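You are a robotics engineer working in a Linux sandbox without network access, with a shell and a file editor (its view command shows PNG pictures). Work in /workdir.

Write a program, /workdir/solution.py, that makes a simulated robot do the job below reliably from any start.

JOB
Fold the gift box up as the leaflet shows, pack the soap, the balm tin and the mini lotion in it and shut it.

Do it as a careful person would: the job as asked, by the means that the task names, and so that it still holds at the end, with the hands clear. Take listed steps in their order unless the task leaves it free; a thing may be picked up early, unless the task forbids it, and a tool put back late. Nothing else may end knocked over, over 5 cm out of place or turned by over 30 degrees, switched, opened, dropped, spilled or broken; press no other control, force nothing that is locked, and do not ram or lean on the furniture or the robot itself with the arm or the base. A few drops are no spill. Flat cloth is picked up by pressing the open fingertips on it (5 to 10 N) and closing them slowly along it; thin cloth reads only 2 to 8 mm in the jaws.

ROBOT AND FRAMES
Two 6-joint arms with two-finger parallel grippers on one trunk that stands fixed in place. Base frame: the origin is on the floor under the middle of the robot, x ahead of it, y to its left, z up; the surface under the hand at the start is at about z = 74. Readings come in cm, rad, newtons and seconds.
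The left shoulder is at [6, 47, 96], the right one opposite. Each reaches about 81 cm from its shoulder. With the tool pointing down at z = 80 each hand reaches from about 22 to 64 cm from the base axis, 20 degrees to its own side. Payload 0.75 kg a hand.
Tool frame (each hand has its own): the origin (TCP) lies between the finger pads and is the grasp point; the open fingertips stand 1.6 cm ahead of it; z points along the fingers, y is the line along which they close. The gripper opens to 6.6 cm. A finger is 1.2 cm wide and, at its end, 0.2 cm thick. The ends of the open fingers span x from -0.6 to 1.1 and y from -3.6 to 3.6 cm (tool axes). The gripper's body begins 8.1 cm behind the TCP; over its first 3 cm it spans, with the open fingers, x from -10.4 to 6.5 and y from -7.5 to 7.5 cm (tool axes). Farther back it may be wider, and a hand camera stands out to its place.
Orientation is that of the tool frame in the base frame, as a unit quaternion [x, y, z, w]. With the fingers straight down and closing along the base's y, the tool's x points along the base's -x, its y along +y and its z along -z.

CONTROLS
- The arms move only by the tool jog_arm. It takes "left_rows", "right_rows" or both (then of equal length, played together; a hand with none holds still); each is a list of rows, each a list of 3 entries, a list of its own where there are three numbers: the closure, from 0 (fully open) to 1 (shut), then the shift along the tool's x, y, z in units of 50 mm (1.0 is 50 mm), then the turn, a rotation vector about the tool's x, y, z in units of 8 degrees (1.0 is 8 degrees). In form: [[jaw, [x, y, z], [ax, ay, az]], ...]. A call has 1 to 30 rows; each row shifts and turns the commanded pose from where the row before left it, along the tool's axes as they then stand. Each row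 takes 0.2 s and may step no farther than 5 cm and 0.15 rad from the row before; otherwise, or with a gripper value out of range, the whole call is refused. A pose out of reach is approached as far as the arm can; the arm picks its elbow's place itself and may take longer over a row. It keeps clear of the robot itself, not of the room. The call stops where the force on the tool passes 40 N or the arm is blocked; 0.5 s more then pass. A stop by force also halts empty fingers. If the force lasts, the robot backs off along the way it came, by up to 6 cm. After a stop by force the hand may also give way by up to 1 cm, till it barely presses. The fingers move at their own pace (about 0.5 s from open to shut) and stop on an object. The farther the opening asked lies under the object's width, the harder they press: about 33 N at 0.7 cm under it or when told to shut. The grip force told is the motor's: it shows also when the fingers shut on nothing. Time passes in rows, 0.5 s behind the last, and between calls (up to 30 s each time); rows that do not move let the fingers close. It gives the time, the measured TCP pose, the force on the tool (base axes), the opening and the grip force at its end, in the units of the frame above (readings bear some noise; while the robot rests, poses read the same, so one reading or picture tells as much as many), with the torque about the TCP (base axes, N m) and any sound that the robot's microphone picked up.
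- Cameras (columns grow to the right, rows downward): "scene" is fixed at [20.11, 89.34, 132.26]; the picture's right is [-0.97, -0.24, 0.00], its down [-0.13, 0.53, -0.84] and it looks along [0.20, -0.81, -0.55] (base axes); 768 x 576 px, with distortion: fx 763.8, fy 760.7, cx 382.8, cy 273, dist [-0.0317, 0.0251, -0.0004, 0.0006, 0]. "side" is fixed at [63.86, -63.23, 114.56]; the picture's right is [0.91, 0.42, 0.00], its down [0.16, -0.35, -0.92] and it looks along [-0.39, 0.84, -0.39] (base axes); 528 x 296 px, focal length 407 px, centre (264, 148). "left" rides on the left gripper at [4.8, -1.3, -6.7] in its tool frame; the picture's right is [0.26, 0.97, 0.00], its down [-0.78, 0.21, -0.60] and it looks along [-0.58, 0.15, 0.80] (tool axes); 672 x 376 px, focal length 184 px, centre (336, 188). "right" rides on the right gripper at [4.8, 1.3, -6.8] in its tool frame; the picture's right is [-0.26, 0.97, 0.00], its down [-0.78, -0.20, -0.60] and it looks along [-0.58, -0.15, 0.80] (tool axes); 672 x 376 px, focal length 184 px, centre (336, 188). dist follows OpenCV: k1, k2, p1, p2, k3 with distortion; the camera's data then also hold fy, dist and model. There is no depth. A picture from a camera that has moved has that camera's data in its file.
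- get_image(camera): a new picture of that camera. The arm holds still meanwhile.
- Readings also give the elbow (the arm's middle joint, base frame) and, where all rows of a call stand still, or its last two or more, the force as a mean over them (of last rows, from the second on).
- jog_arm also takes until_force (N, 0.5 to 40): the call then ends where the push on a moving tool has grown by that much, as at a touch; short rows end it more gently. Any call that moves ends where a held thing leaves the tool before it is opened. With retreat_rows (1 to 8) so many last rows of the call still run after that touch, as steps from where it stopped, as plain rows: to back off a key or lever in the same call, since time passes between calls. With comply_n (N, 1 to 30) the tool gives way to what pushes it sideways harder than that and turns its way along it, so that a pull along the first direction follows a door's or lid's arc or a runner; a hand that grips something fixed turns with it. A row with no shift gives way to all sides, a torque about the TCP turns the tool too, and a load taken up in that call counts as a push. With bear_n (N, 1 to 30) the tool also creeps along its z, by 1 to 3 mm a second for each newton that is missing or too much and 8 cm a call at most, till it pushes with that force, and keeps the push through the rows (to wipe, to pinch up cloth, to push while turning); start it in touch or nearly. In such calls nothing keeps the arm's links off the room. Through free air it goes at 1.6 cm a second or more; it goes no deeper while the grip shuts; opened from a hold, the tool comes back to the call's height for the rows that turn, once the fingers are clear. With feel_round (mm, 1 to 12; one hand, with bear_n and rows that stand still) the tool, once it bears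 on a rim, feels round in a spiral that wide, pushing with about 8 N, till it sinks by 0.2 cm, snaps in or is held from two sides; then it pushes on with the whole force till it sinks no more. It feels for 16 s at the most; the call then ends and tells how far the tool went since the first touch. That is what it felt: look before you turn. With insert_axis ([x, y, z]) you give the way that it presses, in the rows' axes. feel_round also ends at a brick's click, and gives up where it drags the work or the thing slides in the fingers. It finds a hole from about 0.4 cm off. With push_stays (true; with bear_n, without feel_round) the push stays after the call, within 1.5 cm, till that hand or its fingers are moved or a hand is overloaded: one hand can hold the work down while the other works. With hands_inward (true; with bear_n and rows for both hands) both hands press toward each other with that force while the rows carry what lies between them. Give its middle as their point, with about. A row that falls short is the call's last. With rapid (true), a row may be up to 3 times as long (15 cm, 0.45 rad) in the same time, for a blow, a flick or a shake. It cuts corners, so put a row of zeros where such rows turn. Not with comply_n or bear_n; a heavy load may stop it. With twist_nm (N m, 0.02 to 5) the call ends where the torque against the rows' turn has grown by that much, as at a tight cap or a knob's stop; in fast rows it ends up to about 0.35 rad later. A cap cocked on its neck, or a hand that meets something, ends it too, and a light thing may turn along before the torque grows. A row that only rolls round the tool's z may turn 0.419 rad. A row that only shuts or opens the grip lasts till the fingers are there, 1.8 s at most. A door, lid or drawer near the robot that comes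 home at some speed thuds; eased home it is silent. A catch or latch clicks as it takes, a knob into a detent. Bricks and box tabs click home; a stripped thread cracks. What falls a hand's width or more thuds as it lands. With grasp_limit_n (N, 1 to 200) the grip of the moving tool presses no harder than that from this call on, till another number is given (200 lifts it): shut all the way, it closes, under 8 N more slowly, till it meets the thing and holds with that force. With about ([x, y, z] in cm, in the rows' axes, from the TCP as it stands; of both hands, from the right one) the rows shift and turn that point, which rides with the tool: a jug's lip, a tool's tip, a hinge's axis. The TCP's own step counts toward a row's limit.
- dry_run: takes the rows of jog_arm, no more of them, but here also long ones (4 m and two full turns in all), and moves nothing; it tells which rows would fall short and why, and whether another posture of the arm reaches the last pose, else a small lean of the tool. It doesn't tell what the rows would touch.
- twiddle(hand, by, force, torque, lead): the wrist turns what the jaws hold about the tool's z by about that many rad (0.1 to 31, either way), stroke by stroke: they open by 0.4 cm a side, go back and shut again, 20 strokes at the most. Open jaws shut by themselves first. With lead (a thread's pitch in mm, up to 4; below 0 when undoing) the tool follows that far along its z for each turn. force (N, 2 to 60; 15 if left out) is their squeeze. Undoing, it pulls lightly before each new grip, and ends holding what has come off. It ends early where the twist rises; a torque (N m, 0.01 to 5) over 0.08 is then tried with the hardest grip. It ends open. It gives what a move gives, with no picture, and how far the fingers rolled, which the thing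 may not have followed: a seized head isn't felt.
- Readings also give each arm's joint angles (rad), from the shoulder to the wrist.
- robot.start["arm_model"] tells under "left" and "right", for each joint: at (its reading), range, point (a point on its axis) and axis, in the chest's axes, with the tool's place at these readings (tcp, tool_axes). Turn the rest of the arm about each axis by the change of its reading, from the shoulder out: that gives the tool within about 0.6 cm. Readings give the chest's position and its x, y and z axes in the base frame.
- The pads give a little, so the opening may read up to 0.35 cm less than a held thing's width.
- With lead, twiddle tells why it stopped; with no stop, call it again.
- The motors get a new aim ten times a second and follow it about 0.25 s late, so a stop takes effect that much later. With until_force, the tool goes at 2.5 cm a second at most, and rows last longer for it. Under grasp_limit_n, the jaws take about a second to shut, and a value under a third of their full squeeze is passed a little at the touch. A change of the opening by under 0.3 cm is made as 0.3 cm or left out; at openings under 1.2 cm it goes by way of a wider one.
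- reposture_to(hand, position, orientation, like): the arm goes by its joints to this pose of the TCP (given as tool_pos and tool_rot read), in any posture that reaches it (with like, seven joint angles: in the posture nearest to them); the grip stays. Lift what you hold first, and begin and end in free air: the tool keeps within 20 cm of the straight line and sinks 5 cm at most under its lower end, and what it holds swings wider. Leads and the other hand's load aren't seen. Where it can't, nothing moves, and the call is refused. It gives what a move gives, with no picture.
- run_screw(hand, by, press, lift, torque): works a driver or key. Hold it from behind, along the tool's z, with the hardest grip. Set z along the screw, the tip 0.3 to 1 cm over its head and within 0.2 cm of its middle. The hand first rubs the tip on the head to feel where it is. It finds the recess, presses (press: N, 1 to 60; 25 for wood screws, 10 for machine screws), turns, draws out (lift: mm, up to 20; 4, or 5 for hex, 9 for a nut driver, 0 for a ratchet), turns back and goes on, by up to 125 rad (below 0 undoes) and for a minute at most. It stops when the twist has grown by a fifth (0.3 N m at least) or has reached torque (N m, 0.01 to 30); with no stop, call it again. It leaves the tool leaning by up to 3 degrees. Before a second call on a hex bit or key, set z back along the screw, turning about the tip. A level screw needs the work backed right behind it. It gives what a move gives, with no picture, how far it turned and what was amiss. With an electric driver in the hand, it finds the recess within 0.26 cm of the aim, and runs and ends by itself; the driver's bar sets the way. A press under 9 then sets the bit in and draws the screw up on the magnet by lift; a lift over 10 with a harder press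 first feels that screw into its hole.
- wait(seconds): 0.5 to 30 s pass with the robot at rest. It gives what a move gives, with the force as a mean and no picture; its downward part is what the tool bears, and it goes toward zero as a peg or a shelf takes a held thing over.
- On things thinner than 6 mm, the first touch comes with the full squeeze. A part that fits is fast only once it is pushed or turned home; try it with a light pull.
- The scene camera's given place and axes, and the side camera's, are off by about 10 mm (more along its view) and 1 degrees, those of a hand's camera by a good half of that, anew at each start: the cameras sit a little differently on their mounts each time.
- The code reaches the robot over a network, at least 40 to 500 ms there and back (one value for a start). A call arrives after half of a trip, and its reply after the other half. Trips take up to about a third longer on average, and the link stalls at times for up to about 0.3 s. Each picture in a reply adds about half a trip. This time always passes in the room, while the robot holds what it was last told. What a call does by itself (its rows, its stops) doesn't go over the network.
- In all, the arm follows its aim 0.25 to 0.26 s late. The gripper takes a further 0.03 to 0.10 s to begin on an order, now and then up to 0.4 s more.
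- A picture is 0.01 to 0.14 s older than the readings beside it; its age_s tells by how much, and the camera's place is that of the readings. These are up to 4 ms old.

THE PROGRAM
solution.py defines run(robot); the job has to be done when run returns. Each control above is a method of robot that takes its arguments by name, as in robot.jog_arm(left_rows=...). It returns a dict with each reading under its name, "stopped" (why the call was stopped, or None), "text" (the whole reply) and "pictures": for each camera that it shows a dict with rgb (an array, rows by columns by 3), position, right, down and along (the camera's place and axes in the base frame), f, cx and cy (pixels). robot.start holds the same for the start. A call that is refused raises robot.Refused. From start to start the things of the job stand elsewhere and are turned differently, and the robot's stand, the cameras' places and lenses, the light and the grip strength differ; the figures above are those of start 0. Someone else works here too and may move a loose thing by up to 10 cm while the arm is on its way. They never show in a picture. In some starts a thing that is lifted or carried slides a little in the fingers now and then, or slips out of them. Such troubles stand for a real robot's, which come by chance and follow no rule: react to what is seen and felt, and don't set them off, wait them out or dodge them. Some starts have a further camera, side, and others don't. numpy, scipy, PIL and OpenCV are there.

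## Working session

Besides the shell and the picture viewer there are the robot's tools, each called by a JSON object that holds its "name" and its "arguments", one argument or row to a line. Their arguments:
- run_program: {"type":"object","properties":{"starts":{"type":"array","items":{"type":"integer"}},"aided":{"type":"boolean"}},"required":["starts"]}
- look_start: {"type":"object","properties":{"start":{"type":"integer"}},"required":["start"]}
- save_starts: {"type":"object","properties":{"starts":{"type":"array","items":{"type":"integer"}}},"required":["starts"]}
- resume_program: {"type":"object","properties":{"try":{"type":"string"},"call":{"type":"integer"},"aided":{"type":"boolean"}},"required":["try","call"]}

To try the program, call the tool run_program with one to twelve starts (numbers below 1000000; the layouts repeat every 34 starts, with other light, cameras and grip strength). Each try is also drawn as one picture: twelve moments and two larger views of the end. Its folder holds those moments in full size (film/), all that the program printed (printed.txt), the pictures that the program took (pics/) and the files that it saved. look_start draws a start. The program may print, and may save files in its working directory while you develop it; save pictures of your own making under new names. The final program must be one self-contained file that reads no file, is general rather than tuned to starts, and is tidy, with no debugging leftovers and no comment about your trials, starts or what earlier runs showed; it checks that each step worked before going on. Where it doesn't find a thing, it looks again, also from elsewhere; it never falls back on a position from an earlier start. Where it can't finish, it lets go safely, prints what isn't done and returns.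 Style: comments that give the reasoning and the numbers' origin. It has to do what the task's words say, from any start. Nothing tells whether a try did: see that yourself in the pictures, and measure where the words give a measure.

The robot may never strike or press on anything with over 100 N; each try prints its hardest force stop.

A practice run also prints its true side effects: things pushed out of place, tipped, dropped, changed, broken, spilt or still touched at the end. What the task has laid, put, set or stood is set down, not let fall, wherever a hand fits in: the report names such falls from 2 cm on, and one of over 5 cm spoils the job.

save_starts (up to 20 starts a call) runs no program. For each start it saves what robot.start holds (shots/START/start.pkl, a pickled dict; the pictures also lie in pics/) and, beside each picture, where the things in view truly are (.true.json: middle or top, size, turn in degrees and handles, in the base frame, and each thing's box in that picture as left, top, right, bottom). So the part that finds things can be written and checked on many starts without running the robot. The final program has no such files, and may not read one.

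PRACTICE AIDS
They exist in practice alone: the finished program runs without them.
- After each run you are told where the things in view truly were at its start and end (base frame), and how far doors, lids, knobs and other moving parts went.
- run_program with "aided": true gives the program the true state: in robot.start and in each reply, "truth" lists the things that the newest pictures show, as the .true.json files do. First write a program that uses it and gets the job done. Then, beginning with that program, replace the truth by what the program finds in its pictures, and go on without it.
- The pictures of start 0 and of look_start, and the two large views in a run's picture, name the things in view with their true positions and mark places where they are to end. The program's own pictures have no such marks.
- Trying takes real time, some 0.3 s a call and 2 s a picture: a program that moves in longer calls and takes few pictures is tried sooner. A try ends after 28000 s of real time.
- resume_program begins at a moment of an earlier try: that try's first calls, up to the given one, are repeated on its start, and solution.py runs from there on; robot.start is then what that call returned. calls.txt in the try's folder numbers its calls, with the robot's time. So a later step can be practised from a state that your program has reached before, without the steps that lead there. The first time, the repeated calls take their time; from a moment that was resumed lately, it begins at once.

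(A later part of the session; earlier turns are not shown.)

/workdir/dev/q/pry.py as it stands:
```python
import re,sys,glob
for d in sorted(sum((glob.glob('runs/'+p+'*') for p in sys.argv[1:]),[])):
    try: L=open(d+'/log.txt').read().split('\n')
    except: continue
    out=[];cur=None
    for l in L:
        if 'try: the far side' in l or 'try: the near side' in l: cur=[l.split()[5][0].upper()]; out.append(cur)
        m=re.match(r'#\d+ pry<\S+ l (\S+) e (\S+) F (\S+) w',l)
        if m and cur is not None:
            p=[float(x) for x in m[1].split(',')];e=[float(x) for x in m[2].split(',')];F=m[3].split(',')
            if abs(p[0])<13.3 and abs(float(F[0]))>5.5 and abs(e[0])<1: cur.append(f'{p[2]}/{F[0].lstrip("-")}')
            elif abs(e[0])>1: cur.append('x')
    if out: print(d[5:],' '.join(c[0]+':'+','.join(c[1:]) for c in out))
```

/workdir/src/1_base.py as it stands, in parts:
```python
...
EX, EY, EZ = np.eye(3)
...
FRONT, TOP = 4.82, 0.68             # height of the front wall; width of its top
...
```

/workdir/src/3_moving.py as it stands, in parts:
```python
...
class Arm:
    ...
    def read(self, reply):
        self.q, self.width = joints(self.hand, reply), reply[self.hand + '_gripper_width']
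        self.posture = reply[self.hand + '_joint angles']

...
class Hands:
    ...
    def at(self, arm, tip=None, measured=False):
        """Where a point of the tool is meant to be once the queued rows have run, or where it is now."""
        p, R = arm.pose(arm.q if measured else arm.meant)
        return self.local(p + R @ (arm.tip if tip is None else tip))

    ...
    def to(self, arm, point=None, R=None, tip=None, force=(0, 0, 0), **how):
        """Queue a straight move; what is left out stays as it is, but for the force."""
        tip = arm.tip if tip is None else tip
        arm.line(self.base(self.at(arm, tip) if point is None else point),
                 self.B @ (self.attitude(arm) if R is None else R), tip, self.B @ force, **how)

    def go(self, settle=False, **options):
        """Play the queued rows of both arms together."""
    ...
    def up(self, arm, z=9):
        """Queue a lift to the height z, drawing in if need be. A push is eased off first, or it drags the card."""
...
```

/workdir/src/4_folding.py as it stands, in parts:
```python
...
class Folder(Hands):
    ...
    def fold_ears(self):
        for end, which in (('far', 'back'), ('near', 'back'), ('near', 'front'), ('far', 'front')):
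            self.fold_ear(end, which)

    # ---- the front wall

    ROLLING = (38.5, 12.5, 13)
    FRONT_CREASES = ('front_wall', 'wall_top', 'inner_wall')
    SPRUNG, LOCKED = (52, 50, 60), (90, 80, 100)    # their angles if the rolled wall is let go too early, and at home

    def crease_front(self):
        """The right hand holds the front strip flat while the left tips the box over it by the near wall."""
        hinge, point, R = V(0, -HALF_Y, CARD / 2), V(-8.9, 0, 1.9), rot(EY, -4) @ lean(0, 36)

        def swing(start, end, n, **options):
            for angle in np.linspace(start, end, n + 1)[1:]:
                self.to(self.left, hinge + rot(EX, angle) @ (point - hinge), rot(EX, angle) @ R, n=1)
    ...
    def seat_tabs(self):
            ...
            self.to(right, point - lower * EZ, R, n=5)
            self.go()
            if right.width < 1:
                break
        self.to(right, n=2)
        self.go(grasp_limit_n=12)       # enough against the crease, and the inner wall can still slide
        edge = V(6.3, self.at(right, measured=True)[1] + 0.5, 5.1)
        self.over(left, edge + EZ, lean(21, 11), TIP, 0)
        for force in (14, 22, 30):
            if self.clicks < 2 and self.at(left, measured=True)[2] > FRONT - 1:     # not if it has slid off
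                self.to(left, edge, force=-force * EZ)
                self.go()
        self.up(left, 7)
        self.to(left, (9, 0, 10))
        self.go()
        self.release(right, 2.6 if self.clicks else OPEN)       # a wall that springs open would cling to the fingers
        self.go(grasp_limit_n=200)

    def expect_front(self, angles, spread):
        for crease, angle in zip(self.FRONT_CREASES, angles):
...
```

{"name": "resume_program", "arguments": {
  "try": "088_start211",
  "call": 161,
  "aided": true
}}

```text
start 211: the program ran to its end; ended at 404 s after 31 calls; force stops 0; side effects: none; picture: runs/090_start211/film.png
truly, at the start (base frame, cm): gift box middle [40.9, 7.1, 74.1], turned 19.0 degrees; soap middle [41.8, -29.4, 75.9], turned 149.0 degrees; gift box inside top [40.9, 7.3, 74.3], turned 19.0 degrees; balm tin middle [46.3, -21.8, 75.8], turned 133.0 degrees; mini lotion middle [52.5, -15.4, 75.9], turned -132.0 degrees; gift box left side middle [30.5, 3.5, 74.1], turned to 0.0 degrees (shut 90.0, open 0.0); parts board middle [47.1, -22.4, 74.4], turned 143.0 degrees; gift box left back ear middle [27.5, 12.3, 74.1], turned to 0.0 degrees (shut 90.0, open 0.0); gift box back wall middle [37.9, 15.9, 74.1], turned to -0.0 degrees (shut 90.0, open 0.0); gift box left front ear middle [33.6, -5.5, 74.1], turned to -0.0 degrees (shut 90.0, open 0.0); gift box front wall middle [44.0, -1.7, 74.1], turned to -0.0 degrees (shut 90.0, open 0.0); gift box wall top middle [44.9, -4.3, 74.1], turned to -0.0 degrees (shut 90.0, open 0.0); gift box inner wall middle [45.8, -6.8, 74.1], turned to 0.0 degrees (shut 90.0, open 0.0); gift box right side middle [51.4, 10.8, 74.1], turned to 0.0 degrees (shut 90.0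, open 0.0); gift box left lid wing middle [25.5, 21.3, 74.1], turned to 0.0 degrees (shut 90.0, open 0.0); gift box lid middle [35.0, 24.3, 74.1], turned to -0.0 degrees (shut 90.0, open 0.0)
truly, at the end (base frame, cm): gift box middle [39.2, 12.3, 74.2], turned 13.0 degrees; soap middle [41.8, -29.4, 75.9], turned 149.0 degrees; gift box inside top [39.2, 12.4, 74.3], turned 13.0 degrees; balm tin middle [46.3, -21.8, 75.8], turned 133.0 degrees; mini lotion middle [52.5, -15.4, 75.9], turned -132.0 degrees; gift box left front ear middle [35.1, 4.5, 76.6], turned to 89.6 degrees (shut 90.0, open 0.0); gift box wall top middle [40.7, 5.8, 78.9], turned to 94.6 degrees (shut 90.0, open 0.0); gift box front wall middle [40.8, 5.5, 76.6], turned to 89.5 degrees (shut 90.0, open 0.0); gift box inner wall middle [40.6, 6.2, 76.5], turned to 84.5 degrees (shut 90.0, open 0.0); gift box left side middle [30.8, 10.3, 76.6], turned to 89.8 degrees (shut 90.0, open 0.0); gift box right front ear middle [46.3, 7.2, 76.6], turned to 89.6 degrees (shut 90.0, open 0.0); gift box left back ear middle [31.9, 17.5, 76.6], turned to 86.1 degrees (shut 90.0, open 0.0); gift box right side middle [47.6, 14.3, 76.6], turned to 89.8 degrees (shut 90.0, open 0.0); gift box right back ear middle [43.5, 20.2, 76.6], turned to 86.2 degrees (shut 90.0, open 0.0); gift box back wall middle [37.1, 21.3, 74.1], turned to -0.0 degrees (shut 90.0, open 0.0); gift box lid middle [35.1, 29.9, 74.2], turned to 0.0 degrees (shut 90.0, open 0.0)
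truly, parts that move: gift box left side turns from 90 (shut) to 0 (open) degrees: 0 at the start, 0 to 141.9 on the way, 89.8 at the end; gift box left back ear turns from 90 (shut) to 0 (open) degrees: 0 at the start, -16.2 to 149.6 on the way, 86.1 at the end; gift box back wall turns from 90 (shut) to 0 (open) degrees: -0 at the start, -1.2 to 0.3 on the way, -0 at the end; gift box left front ear turns from 90 (shut) to 0 (open) degrees: -0 at the start, -16.3 to 150.6 on the way, 89.6 at the end; gift box front wall turns from 90 (shut) to 0 (open) degrees: -0 at the start, -1.6 to 90 on the way, 89.5 at the end; gift box wall top turns from 90 (shut) to 0 (open) degrees: -0 at the start, -0.3 to 97.3 on the way, 94.6 at the end; gift box inner wall turns from 90 (shut) to 0 (open) degrees: 0 at the start, 0 to 109.6 on the way, 84.5 at the end; gift box right side turns from 90 (shut) to 0 (open) degrees: 0 at the start, 0 to 140.7 on the way, 89.8 at the end
finished
```

```bash
cd /workdir; sed -E 's/(fbe|nbe|ffe|nfe|fs|ns)=-?[0-9]+\?? //g' $(dev/L)/log.txt | cut -c1-200
```

```text
== #161 t=349 roll_front
-- #161 t=349 try: the front wall does not lock
#164 hold<roll_strip l -0.6,4.6,-0.0 e -0.1,0.3,-0.3 F -4,4,19 w0.00 | 0.1,0.1,-0.3 fw=34  
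#168 roll_strip<act2 r -2.6,-4.9,2.1 e -0.1,0.0,0.2 F -4,1,4 w2.88 | 0.2,-0.0,-0.3 fw=89 iw=61 wt=97  
#169 _seat<act2 l -0.5,4.3,0.0 e 0.0,0.0,-0.2 F -1,0,9 w0.00 r -2.5,-6.8,2.4 e -0.0,-0.3,-0.0 F 1,3,2 w0.84 g26 | 0.3,-0.1,0.7 fw=90 iw=110 wt=70  
#170 _seat<act2 r -2.5,-6.8,2.4 e 0.0,-0.2,0.0 F 2,3,-3 w0.86 g13 | 0.3,-0.1,0.7 fw=90 iw=110 wt=70  
#173 _seat<act2 l 6.3,-6.3,5.0 e 0.0,0.0,-0.1 F -0,3,18 w0.00 | 0.3,-0.1,-0.3 T1 fw=90 iw=105 wt=75  
#174 _seat<act2 l 6.3,-6.2,4.9 e -0.0,0.1,-0.2 F 1,1,24 w0.00 | 0.3,-0.1,-0.3 T1 fw=90 iw=100 wt=81 heard: click, click 
#175 _seat<act2 r -2.6,-6.9,2.4 e -0.1,-0.3,-0.0 F 1,1,0 w2.20 | 0.3,-0.2,0.7 T1 fw=90 iw=92 wt=88  
#176 _seat<act2 l 6.3,-6.2,4.8 e -0.0,0.1,-0.3 F 1,2,22 w0.00 | 0.3,-0.2,0.7 fw=90 iw=89 wt=90  
#178 _seat<act2 l 6.3,-6.2,4.8 e -0.0,0.1,-0.3 F 2,2,23 w0.00 | 0.3,-0.2,0.7 fw=90 iw=88 wt=91  
#179 _seat<act2 l 6.3,-6.2,4.8 e 0.0,0.1,-0.3 F 3,-2,28 w0.00 | 0.3,-0.2,0.7 fw=90 iw=87 wt=92  
#181 _seat<act2 l 6.3,-6.2,4.7 e 0.0,0.1,-0.4 F 3,-2,28 w0.00 | 0.3,-0.2,0.7 fw=90 iw=85 wt=95  
#182 _seat<act2 l 6.3,-6.1,4.7 e -0.0,0.2,-0.4 F 1,-0,29 w0.00 | 0.3,-0.2,0.7 fw=90 iw=85 wt=95  
#184 _seat<act2 l 6.3,-6.1,4.7 e -0.0,0.2,-0.4 F 0,1,31 w0.00 | 0.3,-0.2,0.7 fw=90 iw=85 wt=95  
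#185 _seat<act2 l 6.3,-6.1,4.7 e -0.0,0.2,-0.4 F -1,3,29 w0.00 | 0.3,-0.2,0.7 fw=90 iw=85 wt=95  
#187 _seat<act2 l 6.3,-6.1,4.6 e -0.0,0.2,-0.5 F -2,3,30 w0.00 | 0.3,-0.2,0.7 fw=90 iw=85 wt=95  
#188 _seat<act2 l 9.0,-0.1,9.8 e 0.0,-0.1,-0.2 F 5,-5,-2 w0.00 | 0.3,-0.2,-0.3 fw=90 iw=84 wt=95  
#189 _seat<act2 r -5.5,-6.9,8.7 e -0.1,-0.3,-0.3 F -0,-1,-3 w2.50 | 0.3,-0.2,-0.3 fw=90 iw=84 wt=95  
#192 LOOK LSLSLS at 38.8,12.3,13.4 fw=91 OFF wt-15 iw+16 | 0.1,0.1,-0.4 fw=90 iw=84 wt=95
FINISHED t=404 0.1,0.1,-0.4 fw=90 iw=84 wt=95
```

```bash
cd /workdir; python3 - <<'E'
def sub(f,a,b):
    s=open(f).read(); assert s.count(a)==1,(f,a,s.count(a)); open(f,'w').write(s.replace(a,b))
sub('src/4_folding.py','''        for force in (14, 22, 30):
            if self.clicks < 2 and self.at(left, measured=True)[2] > FRONT - 1:     # not if it has slid off
                self.to(left, edge, force=-force * EZ)
                self.go()
        self.up(left, 7)
''','''        for force in (14, 22, 30):
            self.to(left, edge, force=-force * EZ)
            self.go()
            if self.clicks >= 2 or self.at(left, measured=True)[2] < FRONT - 1:     # or the finger has slid off
                break
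        if self.clicks:     # that is 10 degrees short of square; free of the jaws, the wall goes all the way home
            self.to(left, force=-22 * EZ, n=1)
            self.to(right, opening=2.2, n=6)
            self.go()
        self.up(left, 7)
''')
sub('src/4_folding.py',"(52, 50, 60), (90, 80, 100) ","(52, 50, 60), (90, 88, 92) ")
E
W=220 dev/ls runs/088_start204 '==' 'fold_ears' | head -70
```

```text
== #0 t=0 survey
cal SLLLLLLLLRRRRRRRRS [-0.1 -0.  -0.2  0.6  1.1 -2.1] [ 0.3  0.1  0.8 -1.2 -1.2 -1.2] [0.04 0.15 0.  ] 37.6,21.1,46.6
== #40 t=64 place_blank
-- #40 t=64 try: the blank does not slide into reach
#45 drag<act2 l -0.1,12.3,0.2 e -0.1,0.3,-0.1 F 1,3,17 w0.00 r -5.9,-14.5,0.2 e 0.1,-0.0,-0.0 F -4,-0,17 w0.00 | 0.0,0.0,-0.6   
#46 drag<act2 l -11.1,8.5,0.2 e -11.1,-3.5,-0.0 F 3,-1,3 w0.04 r 1.4,-15.7,0.4 e 7.4,-1.2,0.1 F -1,-1,-0 w0.00 | -3.0,-0.9,40.0  stopped in row 4 (left hand): the force on the tool passed its limit at 40 N (the readings 
#47 let_go<place r 2.0,-15.2,1.5 e 0.6,0.5,1.1 F 3,4,-2 w1.54 | -3.0,-0.9,40.0   
#48 let_go<place r 0.8,-16.8,13.4 e 0.5,0.3,1.4 F 0,1,-3 w2.64 | -3.0,-0.9,40.0   
#50 let_go<place l -11.1,8.4,0.3 e -0.0,-0.1,0.1 F 0,-0,-2 w1.56 | -3.0,-0.9,40.0   
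#51 let_go<place l -11.2,8.6,20.2 e -0.2,0.1,0.2 F -1,-1,-1 w2.64 | -3.0,-0.9,40.0   
#56 LOOK s!LSLSL at 38.2,20.7,42.3   | 0.1,-0.1,-0.3 
-- #56 t=93 try: the blank does not slide into reach
#61 drag<act2 l -0.1,12.2,0.2 e -0.1,0.2,-0.1 F -1,5,17 w0.00 r -6.3,-14.7,0.2 e -0.3,-0.2,-0.1 F -8,-2,21 w0.00 | 0.1,-0.1,-0.3   
#62 drag<act2 l -0.2,11.9,0.2 e -0.2,-0.1,-0.1 F -5,1,8 w0.00 r -4.6,-15.7,0.2 e 1.4,-1.2,-0.0 F 5,-1,13 w0.00 | -0.2,-0.3,12.0   
#63 drag<act2 l 0.0,12.1,10.2 e 0.0,0.1,0.2 F -1,-0,-2 w0.00 r -6.0,-14.4,9.1 e -0.3,-0.4,-0.9 F -0,1,-2 w0.00 | -0.6,0.1,10.0   
#65 LOOK SLSLSL at 40.6,21.7,12.0   | 0.1,-0.1,0.0 
-- #65 t=112 try: the blank does not slide into reach
#70 drag<act2 l -0.3,12.3,0.1 e -0.3,0.3,-0.1 F 0,3,12 w0.00 r -6.1,-14.7,0.3 e -0.1,-0.2,0.0 F -4,-7,19 w0.00 | 0.1,-0.1,0.0   
#71 drag<act2 l -0.3,12.0,0.2 e -0.3,-0.0,-0.1 F -4,1,6 w0.00 r -5.5,-15.1,0.4 e 0.5,-0.6,0.1 F 6,3,9 w0.00 | -0.0,-0.2,3.0   
#72 drag<act2 l -0.3,12.1,10.2 e -0.3,0.1,0.2 F 0,-1,-2 w0.00 r -6.2,-13.6,10.3 e -0.4,0.4,0.3 F -1,0,-2 w0.00 | -0.1,-0.1,2.0   
#74 LOOK SLSLSL at 41.1,21.5,4.6   | 0.1,-0.1,-0.6 
== #74 t=123 raise_sides
-- #74 t=123 try: the far side does not stay folded
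#77 hold<act2 r -1.0,-6.1,0.3 e 0.0,-0.1,0.0 F 2,1,27 w0.00 | 0.1,-0.1,-0.6   
#80 butt<pry l 13.6,-4.4,-0.2 e -0.3,0.1,-0.0 F -7,6,8 | 0.1,-0.1,-0.6   
#81 butt<pry l 14.0,-4.2,-0.2 e 0.5,0.1,0.0 F 11,-2,3 w5.19 | -0.0,-0.1,0.4   
#82 pry<act2 l 13.0,-3.9,1.1 e -0.0,0.3,-0.5 F 22,-2,-1 w5.32 r -1.1,-6.0,0.3 e -0.1,-0.0,-0.0 F -12,-6,27 w0.00 | -0.2,0.0,0.4  
#83 pry<act2 l 12.7,-3.8,1.7 e -0.1,0.5,-0.4 F 21,-3,1 w5.28 | -0.3,0.0,1.4  
#84 pry<act2 l 14.1,-4.5,0.6 e -0.0,-0.2,-0.4 F -1,0,1 r -1.2,-6.0,0.2 e -0.2,0.0,-0.1 F -2,-1,27 w0.00 | -0.3,0.0,1.4  
#86 LOOK SLSLSL at 40.7,21.7,6.3  | 0.0,-0.1,-0.3 fs=5
#89 butt<scoop l 13.9,1.0,0.4 e 0.1,-0.0,0.6 F -0,-0,2 | 0.0,-0.1,-0.3  
#90 butt<scoop l 14.1,1.5,0.3 e 0.1,0.5,-0.1 F 7,-0,1 w4.52 | -0.2,-0.0,1.7  
#91 scoop<act2 l 9.3,0.5,4.1 e -0.7,-0.5,0.7 F 5,-2,-2 w4.39 | -0.3,-0.0,1.7  
#93 LOOK SLSLSL at 40.4,21.8,8.0  | 0.0,-0.1,0.0 fs=7
-- #93 t=153 try: the far side does not stay folded
#96 butt<pry l 13.7,-4.7,-0.1 e -0.2,-0.2,0.0 F -7,4,8 | 0.0,-0.1,0.0  
#97 butt<pry l 14.0,-4.5,-0.3 e 0.3,0.2,-0.2 F 12,-5,1 w4.88 | 0.0,-0.0,0.0  
#98 pry<act2 l 12.8,-4.3,1.4 e -0.1,0.2,-0.1 F 17,-3,1 w4.96 r -1.0,-6.1,0.3 e -0.2,0.2,-0.0 F -6,3,26 w0.00 | -0.1,-0.0,0.0  
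#99 pry<act2 l 12.5,-4.4,1.7 e -0.2,0.1,-0.0 F 14,-3,1 w4.96 | -0.1,-0.0,0.0  
#100 pry<act2 l 14.1,-4.4,0.8 e 0.1,0.1,0.0 F 1,-1,-3 r -1.0,-6.1,0.2 e -0.2,0.2,-0.0 F 0,2,25 w0.00 | -0.1,-0.0,0.0  
#102 LOOK SLSLSL at 40.3,21.8,8.6  | 0.0,-0.1,-0.6 fs=11
#105 butt<scoop l 13.8,1.3,-0.2 e -0.0,0.3,-0.0 F -7,6,9 | 0.0,-0.1,-0.6  
#106 butt<scoop l 14.0,1.4,-0.3 e 0.2,0.1,-0.1 F 7,0,1 w4.65 | -0.1,-0.1,0.4  
#107 scoop<act2 l 10.3,1.3,3.4 e 0.3,0.3,-0.1 F 8,-0,-3 w4.56 | -0.1,-0.1,0.4  
#109 LOOK SLSLSL at 40.2,21.8,9.1  | 0.1,-0.1,-0.1 fs=68
#110 overbend<act2 l 5.7,0.9,2.8 e 0.1,-0.1,0.2 F 7,-1,3 w4.60 | 0.1,-0.1,-0.1  
#112 overbend<act2 l 9.4,0.2,8.9 e -0.1,-0.3,-0.1 F 0,0,-2 w4.50 | -0.0,-0.1,-0.1  
#114 LOOK SLSLSL at 40.1,21.8,9.7  | 0.1,-0.1,-0.7 fs=85
-- #114 t=207 try: the near side does not stay folded
#117 butt<pry l -13.7,-4.6,-0.1 e 0.1,-0.1,0.0 F -2,3,8 | 0.1,-0.1,-0.7  
#118 butt<pry l -14.1,-4.6,-0.2 e -0.4,-0.1,-0.1 F -9,3,7 w4.81 | 0.2,-0.1,-0.7  
#119 pry<act2 l -10.1,-3.8,2.0 e 2.8,0.9,0.5 F 0,-0,-2 w4.71 r -0.8,-6.2,0.3 e -0.2,0.1,0.0 F 4,-3,27 w0.00 | 0.2,-0.2,-0.7  
#120 pry<act2 l -13.6,-4.6,1.0 e 0.5,0.0,0.3 F 2,-1,-3 r -0.8,-6.2,0.2 e -0.2,0.1,-0.0 F -3,-2,27 w0.00 | 0.2,-0.1,-0.7  
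#122 LOOK SLSl!Sl! at 40.2,21.8,9.8  | 0.1,-0.1,-0.8 fs=85
-- #122 t=221 try: the near side does not stay folded
#125 butt<pry l -13.9,-4.4,-0.1 e -0.0,0.1,0.0 F -2,6,8 | 0.1,-0.1,-0.8  
#126 butt<pry l -14.3,-4.5,-0.2 e -0.4,-0.1,-0.1 F -8,5,12 w4.46 | 0.2,-0.1,-0.8  
#127 pry<act2 l -13.0,-4.5,1.2 e 0.0,0.1,-0.0 F -9,-3,-5 w4.50 r -0.9,-6.2,0.2 e -0.2,0.1,-0.0 F 6,-2,28 w0.00 | 0.2,-0.1,-0.8  
#128 pry<act2 l -14.0,-4.5,0.6 e 0.1,-0.0,0.2 F -0,0,-3 r -0.9,-6.2,0.2 e -0.2,0.2,-0.0 F -1,-0,28 w0.00 | 0.2,-0.1,-0.8  
#130 LOOK Sl!Sl!Sl! at 40.2,21.9,9.7  | 0.1,-0.1,-0.7 ns=5
#133 butt<scoop l -13.6,2.0,-0.1 e 0.2,-0.0,0.0 F -1,0,3 | 0.1,-0.1,-0.7  
#134 butt<scoop l -14.0,2.1,-0.2 e -0.3,0.1,-0.0 F -8,2,7 w4.98 | 0.2,-0.1,-0.7  
#135 scoop<act2 l -10.2,1.9,3.8 e -0.2,-0.1,0.4 F -5,0,-1 w4.94 | 0.2,-0.1,-0.7  
#137 LOOK Sl!SLSL at 40.4,21.9,9.4  | 0.1,-0.1,-0.4 ns=70
#138 overbend<act2 l -5.6,2.1,2.6 e -0.1,0.1,-0.0 F -8,3,10 w4.96 | 0.1,-0.1,-0.4  
#140 overbend<act2 l -9.3,1.6,8.9 e -0.1,0.2,-0.1 F 0,-0,-2 w4.88 | 0.2,-0.2,-1.4  
#142 LOOK Sl!SLSL at 40.5,21.8,8.7 OFF nfe+6 | 0.1,-0.1,-0.7 ns=85
== #142 t=274 fold_ears
== #183 t=389 crease_front
-- #183 t=389 try: the front wall does not stay folded
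```

```bash
cd /workdir; sed -n '45,47p' runs/088_start204/calls.txt | cut -c1-600; grep -h "#46 " runs/088_start204/log.txt | cut -c150-600; grep -c "drag<.*BUMP" runs/0[5-8]*/log.txt | grep -v ":0"; grep -h "drag<" runs/0[78]*/log.txt | grep -E " l -?[0-9.]+,[0-9.]+,-?0\.[0-9] " | awk '{print $8}' | awk -F, '{print $3}' | sort -n | uniq -c | tr -s ' \n' ' '; echo; python3 dev/q/pry.py 088
```

```text
45 73.3 s jog_arm
46 74.7 s jog_arm
47 76.2 s jog_arm
ft hand): the force on the tool passed its limit at 40 N (the readings are from after the stop); the commanded pose is now the measured one  BUMPED stopped in row 4 (left hand): the force on the tool passed its limit at 40 N (the readings are from after the stop); the commanded pose is now the measured one
runs/088_start204/log.txt:1
 1 -2 1 -0 1 0 12 1 17 2 7 3 4 4 3 5 5 6 3 7 4 8 10 9 9 10 10 11 12 12 9 13 12 14 13 15 4 16 4 17 1 19 
088_start200 F:1.6/20 N:x N:0.9/12,1.2/12
088_start204 F:1.1/22,1.7/21 F:1.4/17,1.7/14 N:x N:1.2/9
088_start207 F:1.3/19,1.9/19 N:0.5/11,1.6/13
088_start210 F:1.2/22,1.7/21 N:1.2/13,1.5/13,1.6/13
088_start211 F:1.3/19,1.8/18 N:1.3/12,1.6/11
088_start212 F:0.9/21,1.5/20,1.7/20 N:1.4/11,1.6/12
088_start213 F:1.2/17,1.7/18 N:x N:1.0/9,1.2/9,1.2/9 N:0.8/10,1.3/11
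088_start214 F:1.6/18 N:1.3/12,1.6/12
088_start215 F:1.4/19,1.8/19 N:x N:1.1/11,x N:1.0/10 N:1.3/14,1.9/13
088_start216 F:1.4/18,1.6/20 N:x N:1.1/12,1.3/14
```

```bash
cd /workdir; dev/mk && echo ok
```

```text
ok
```

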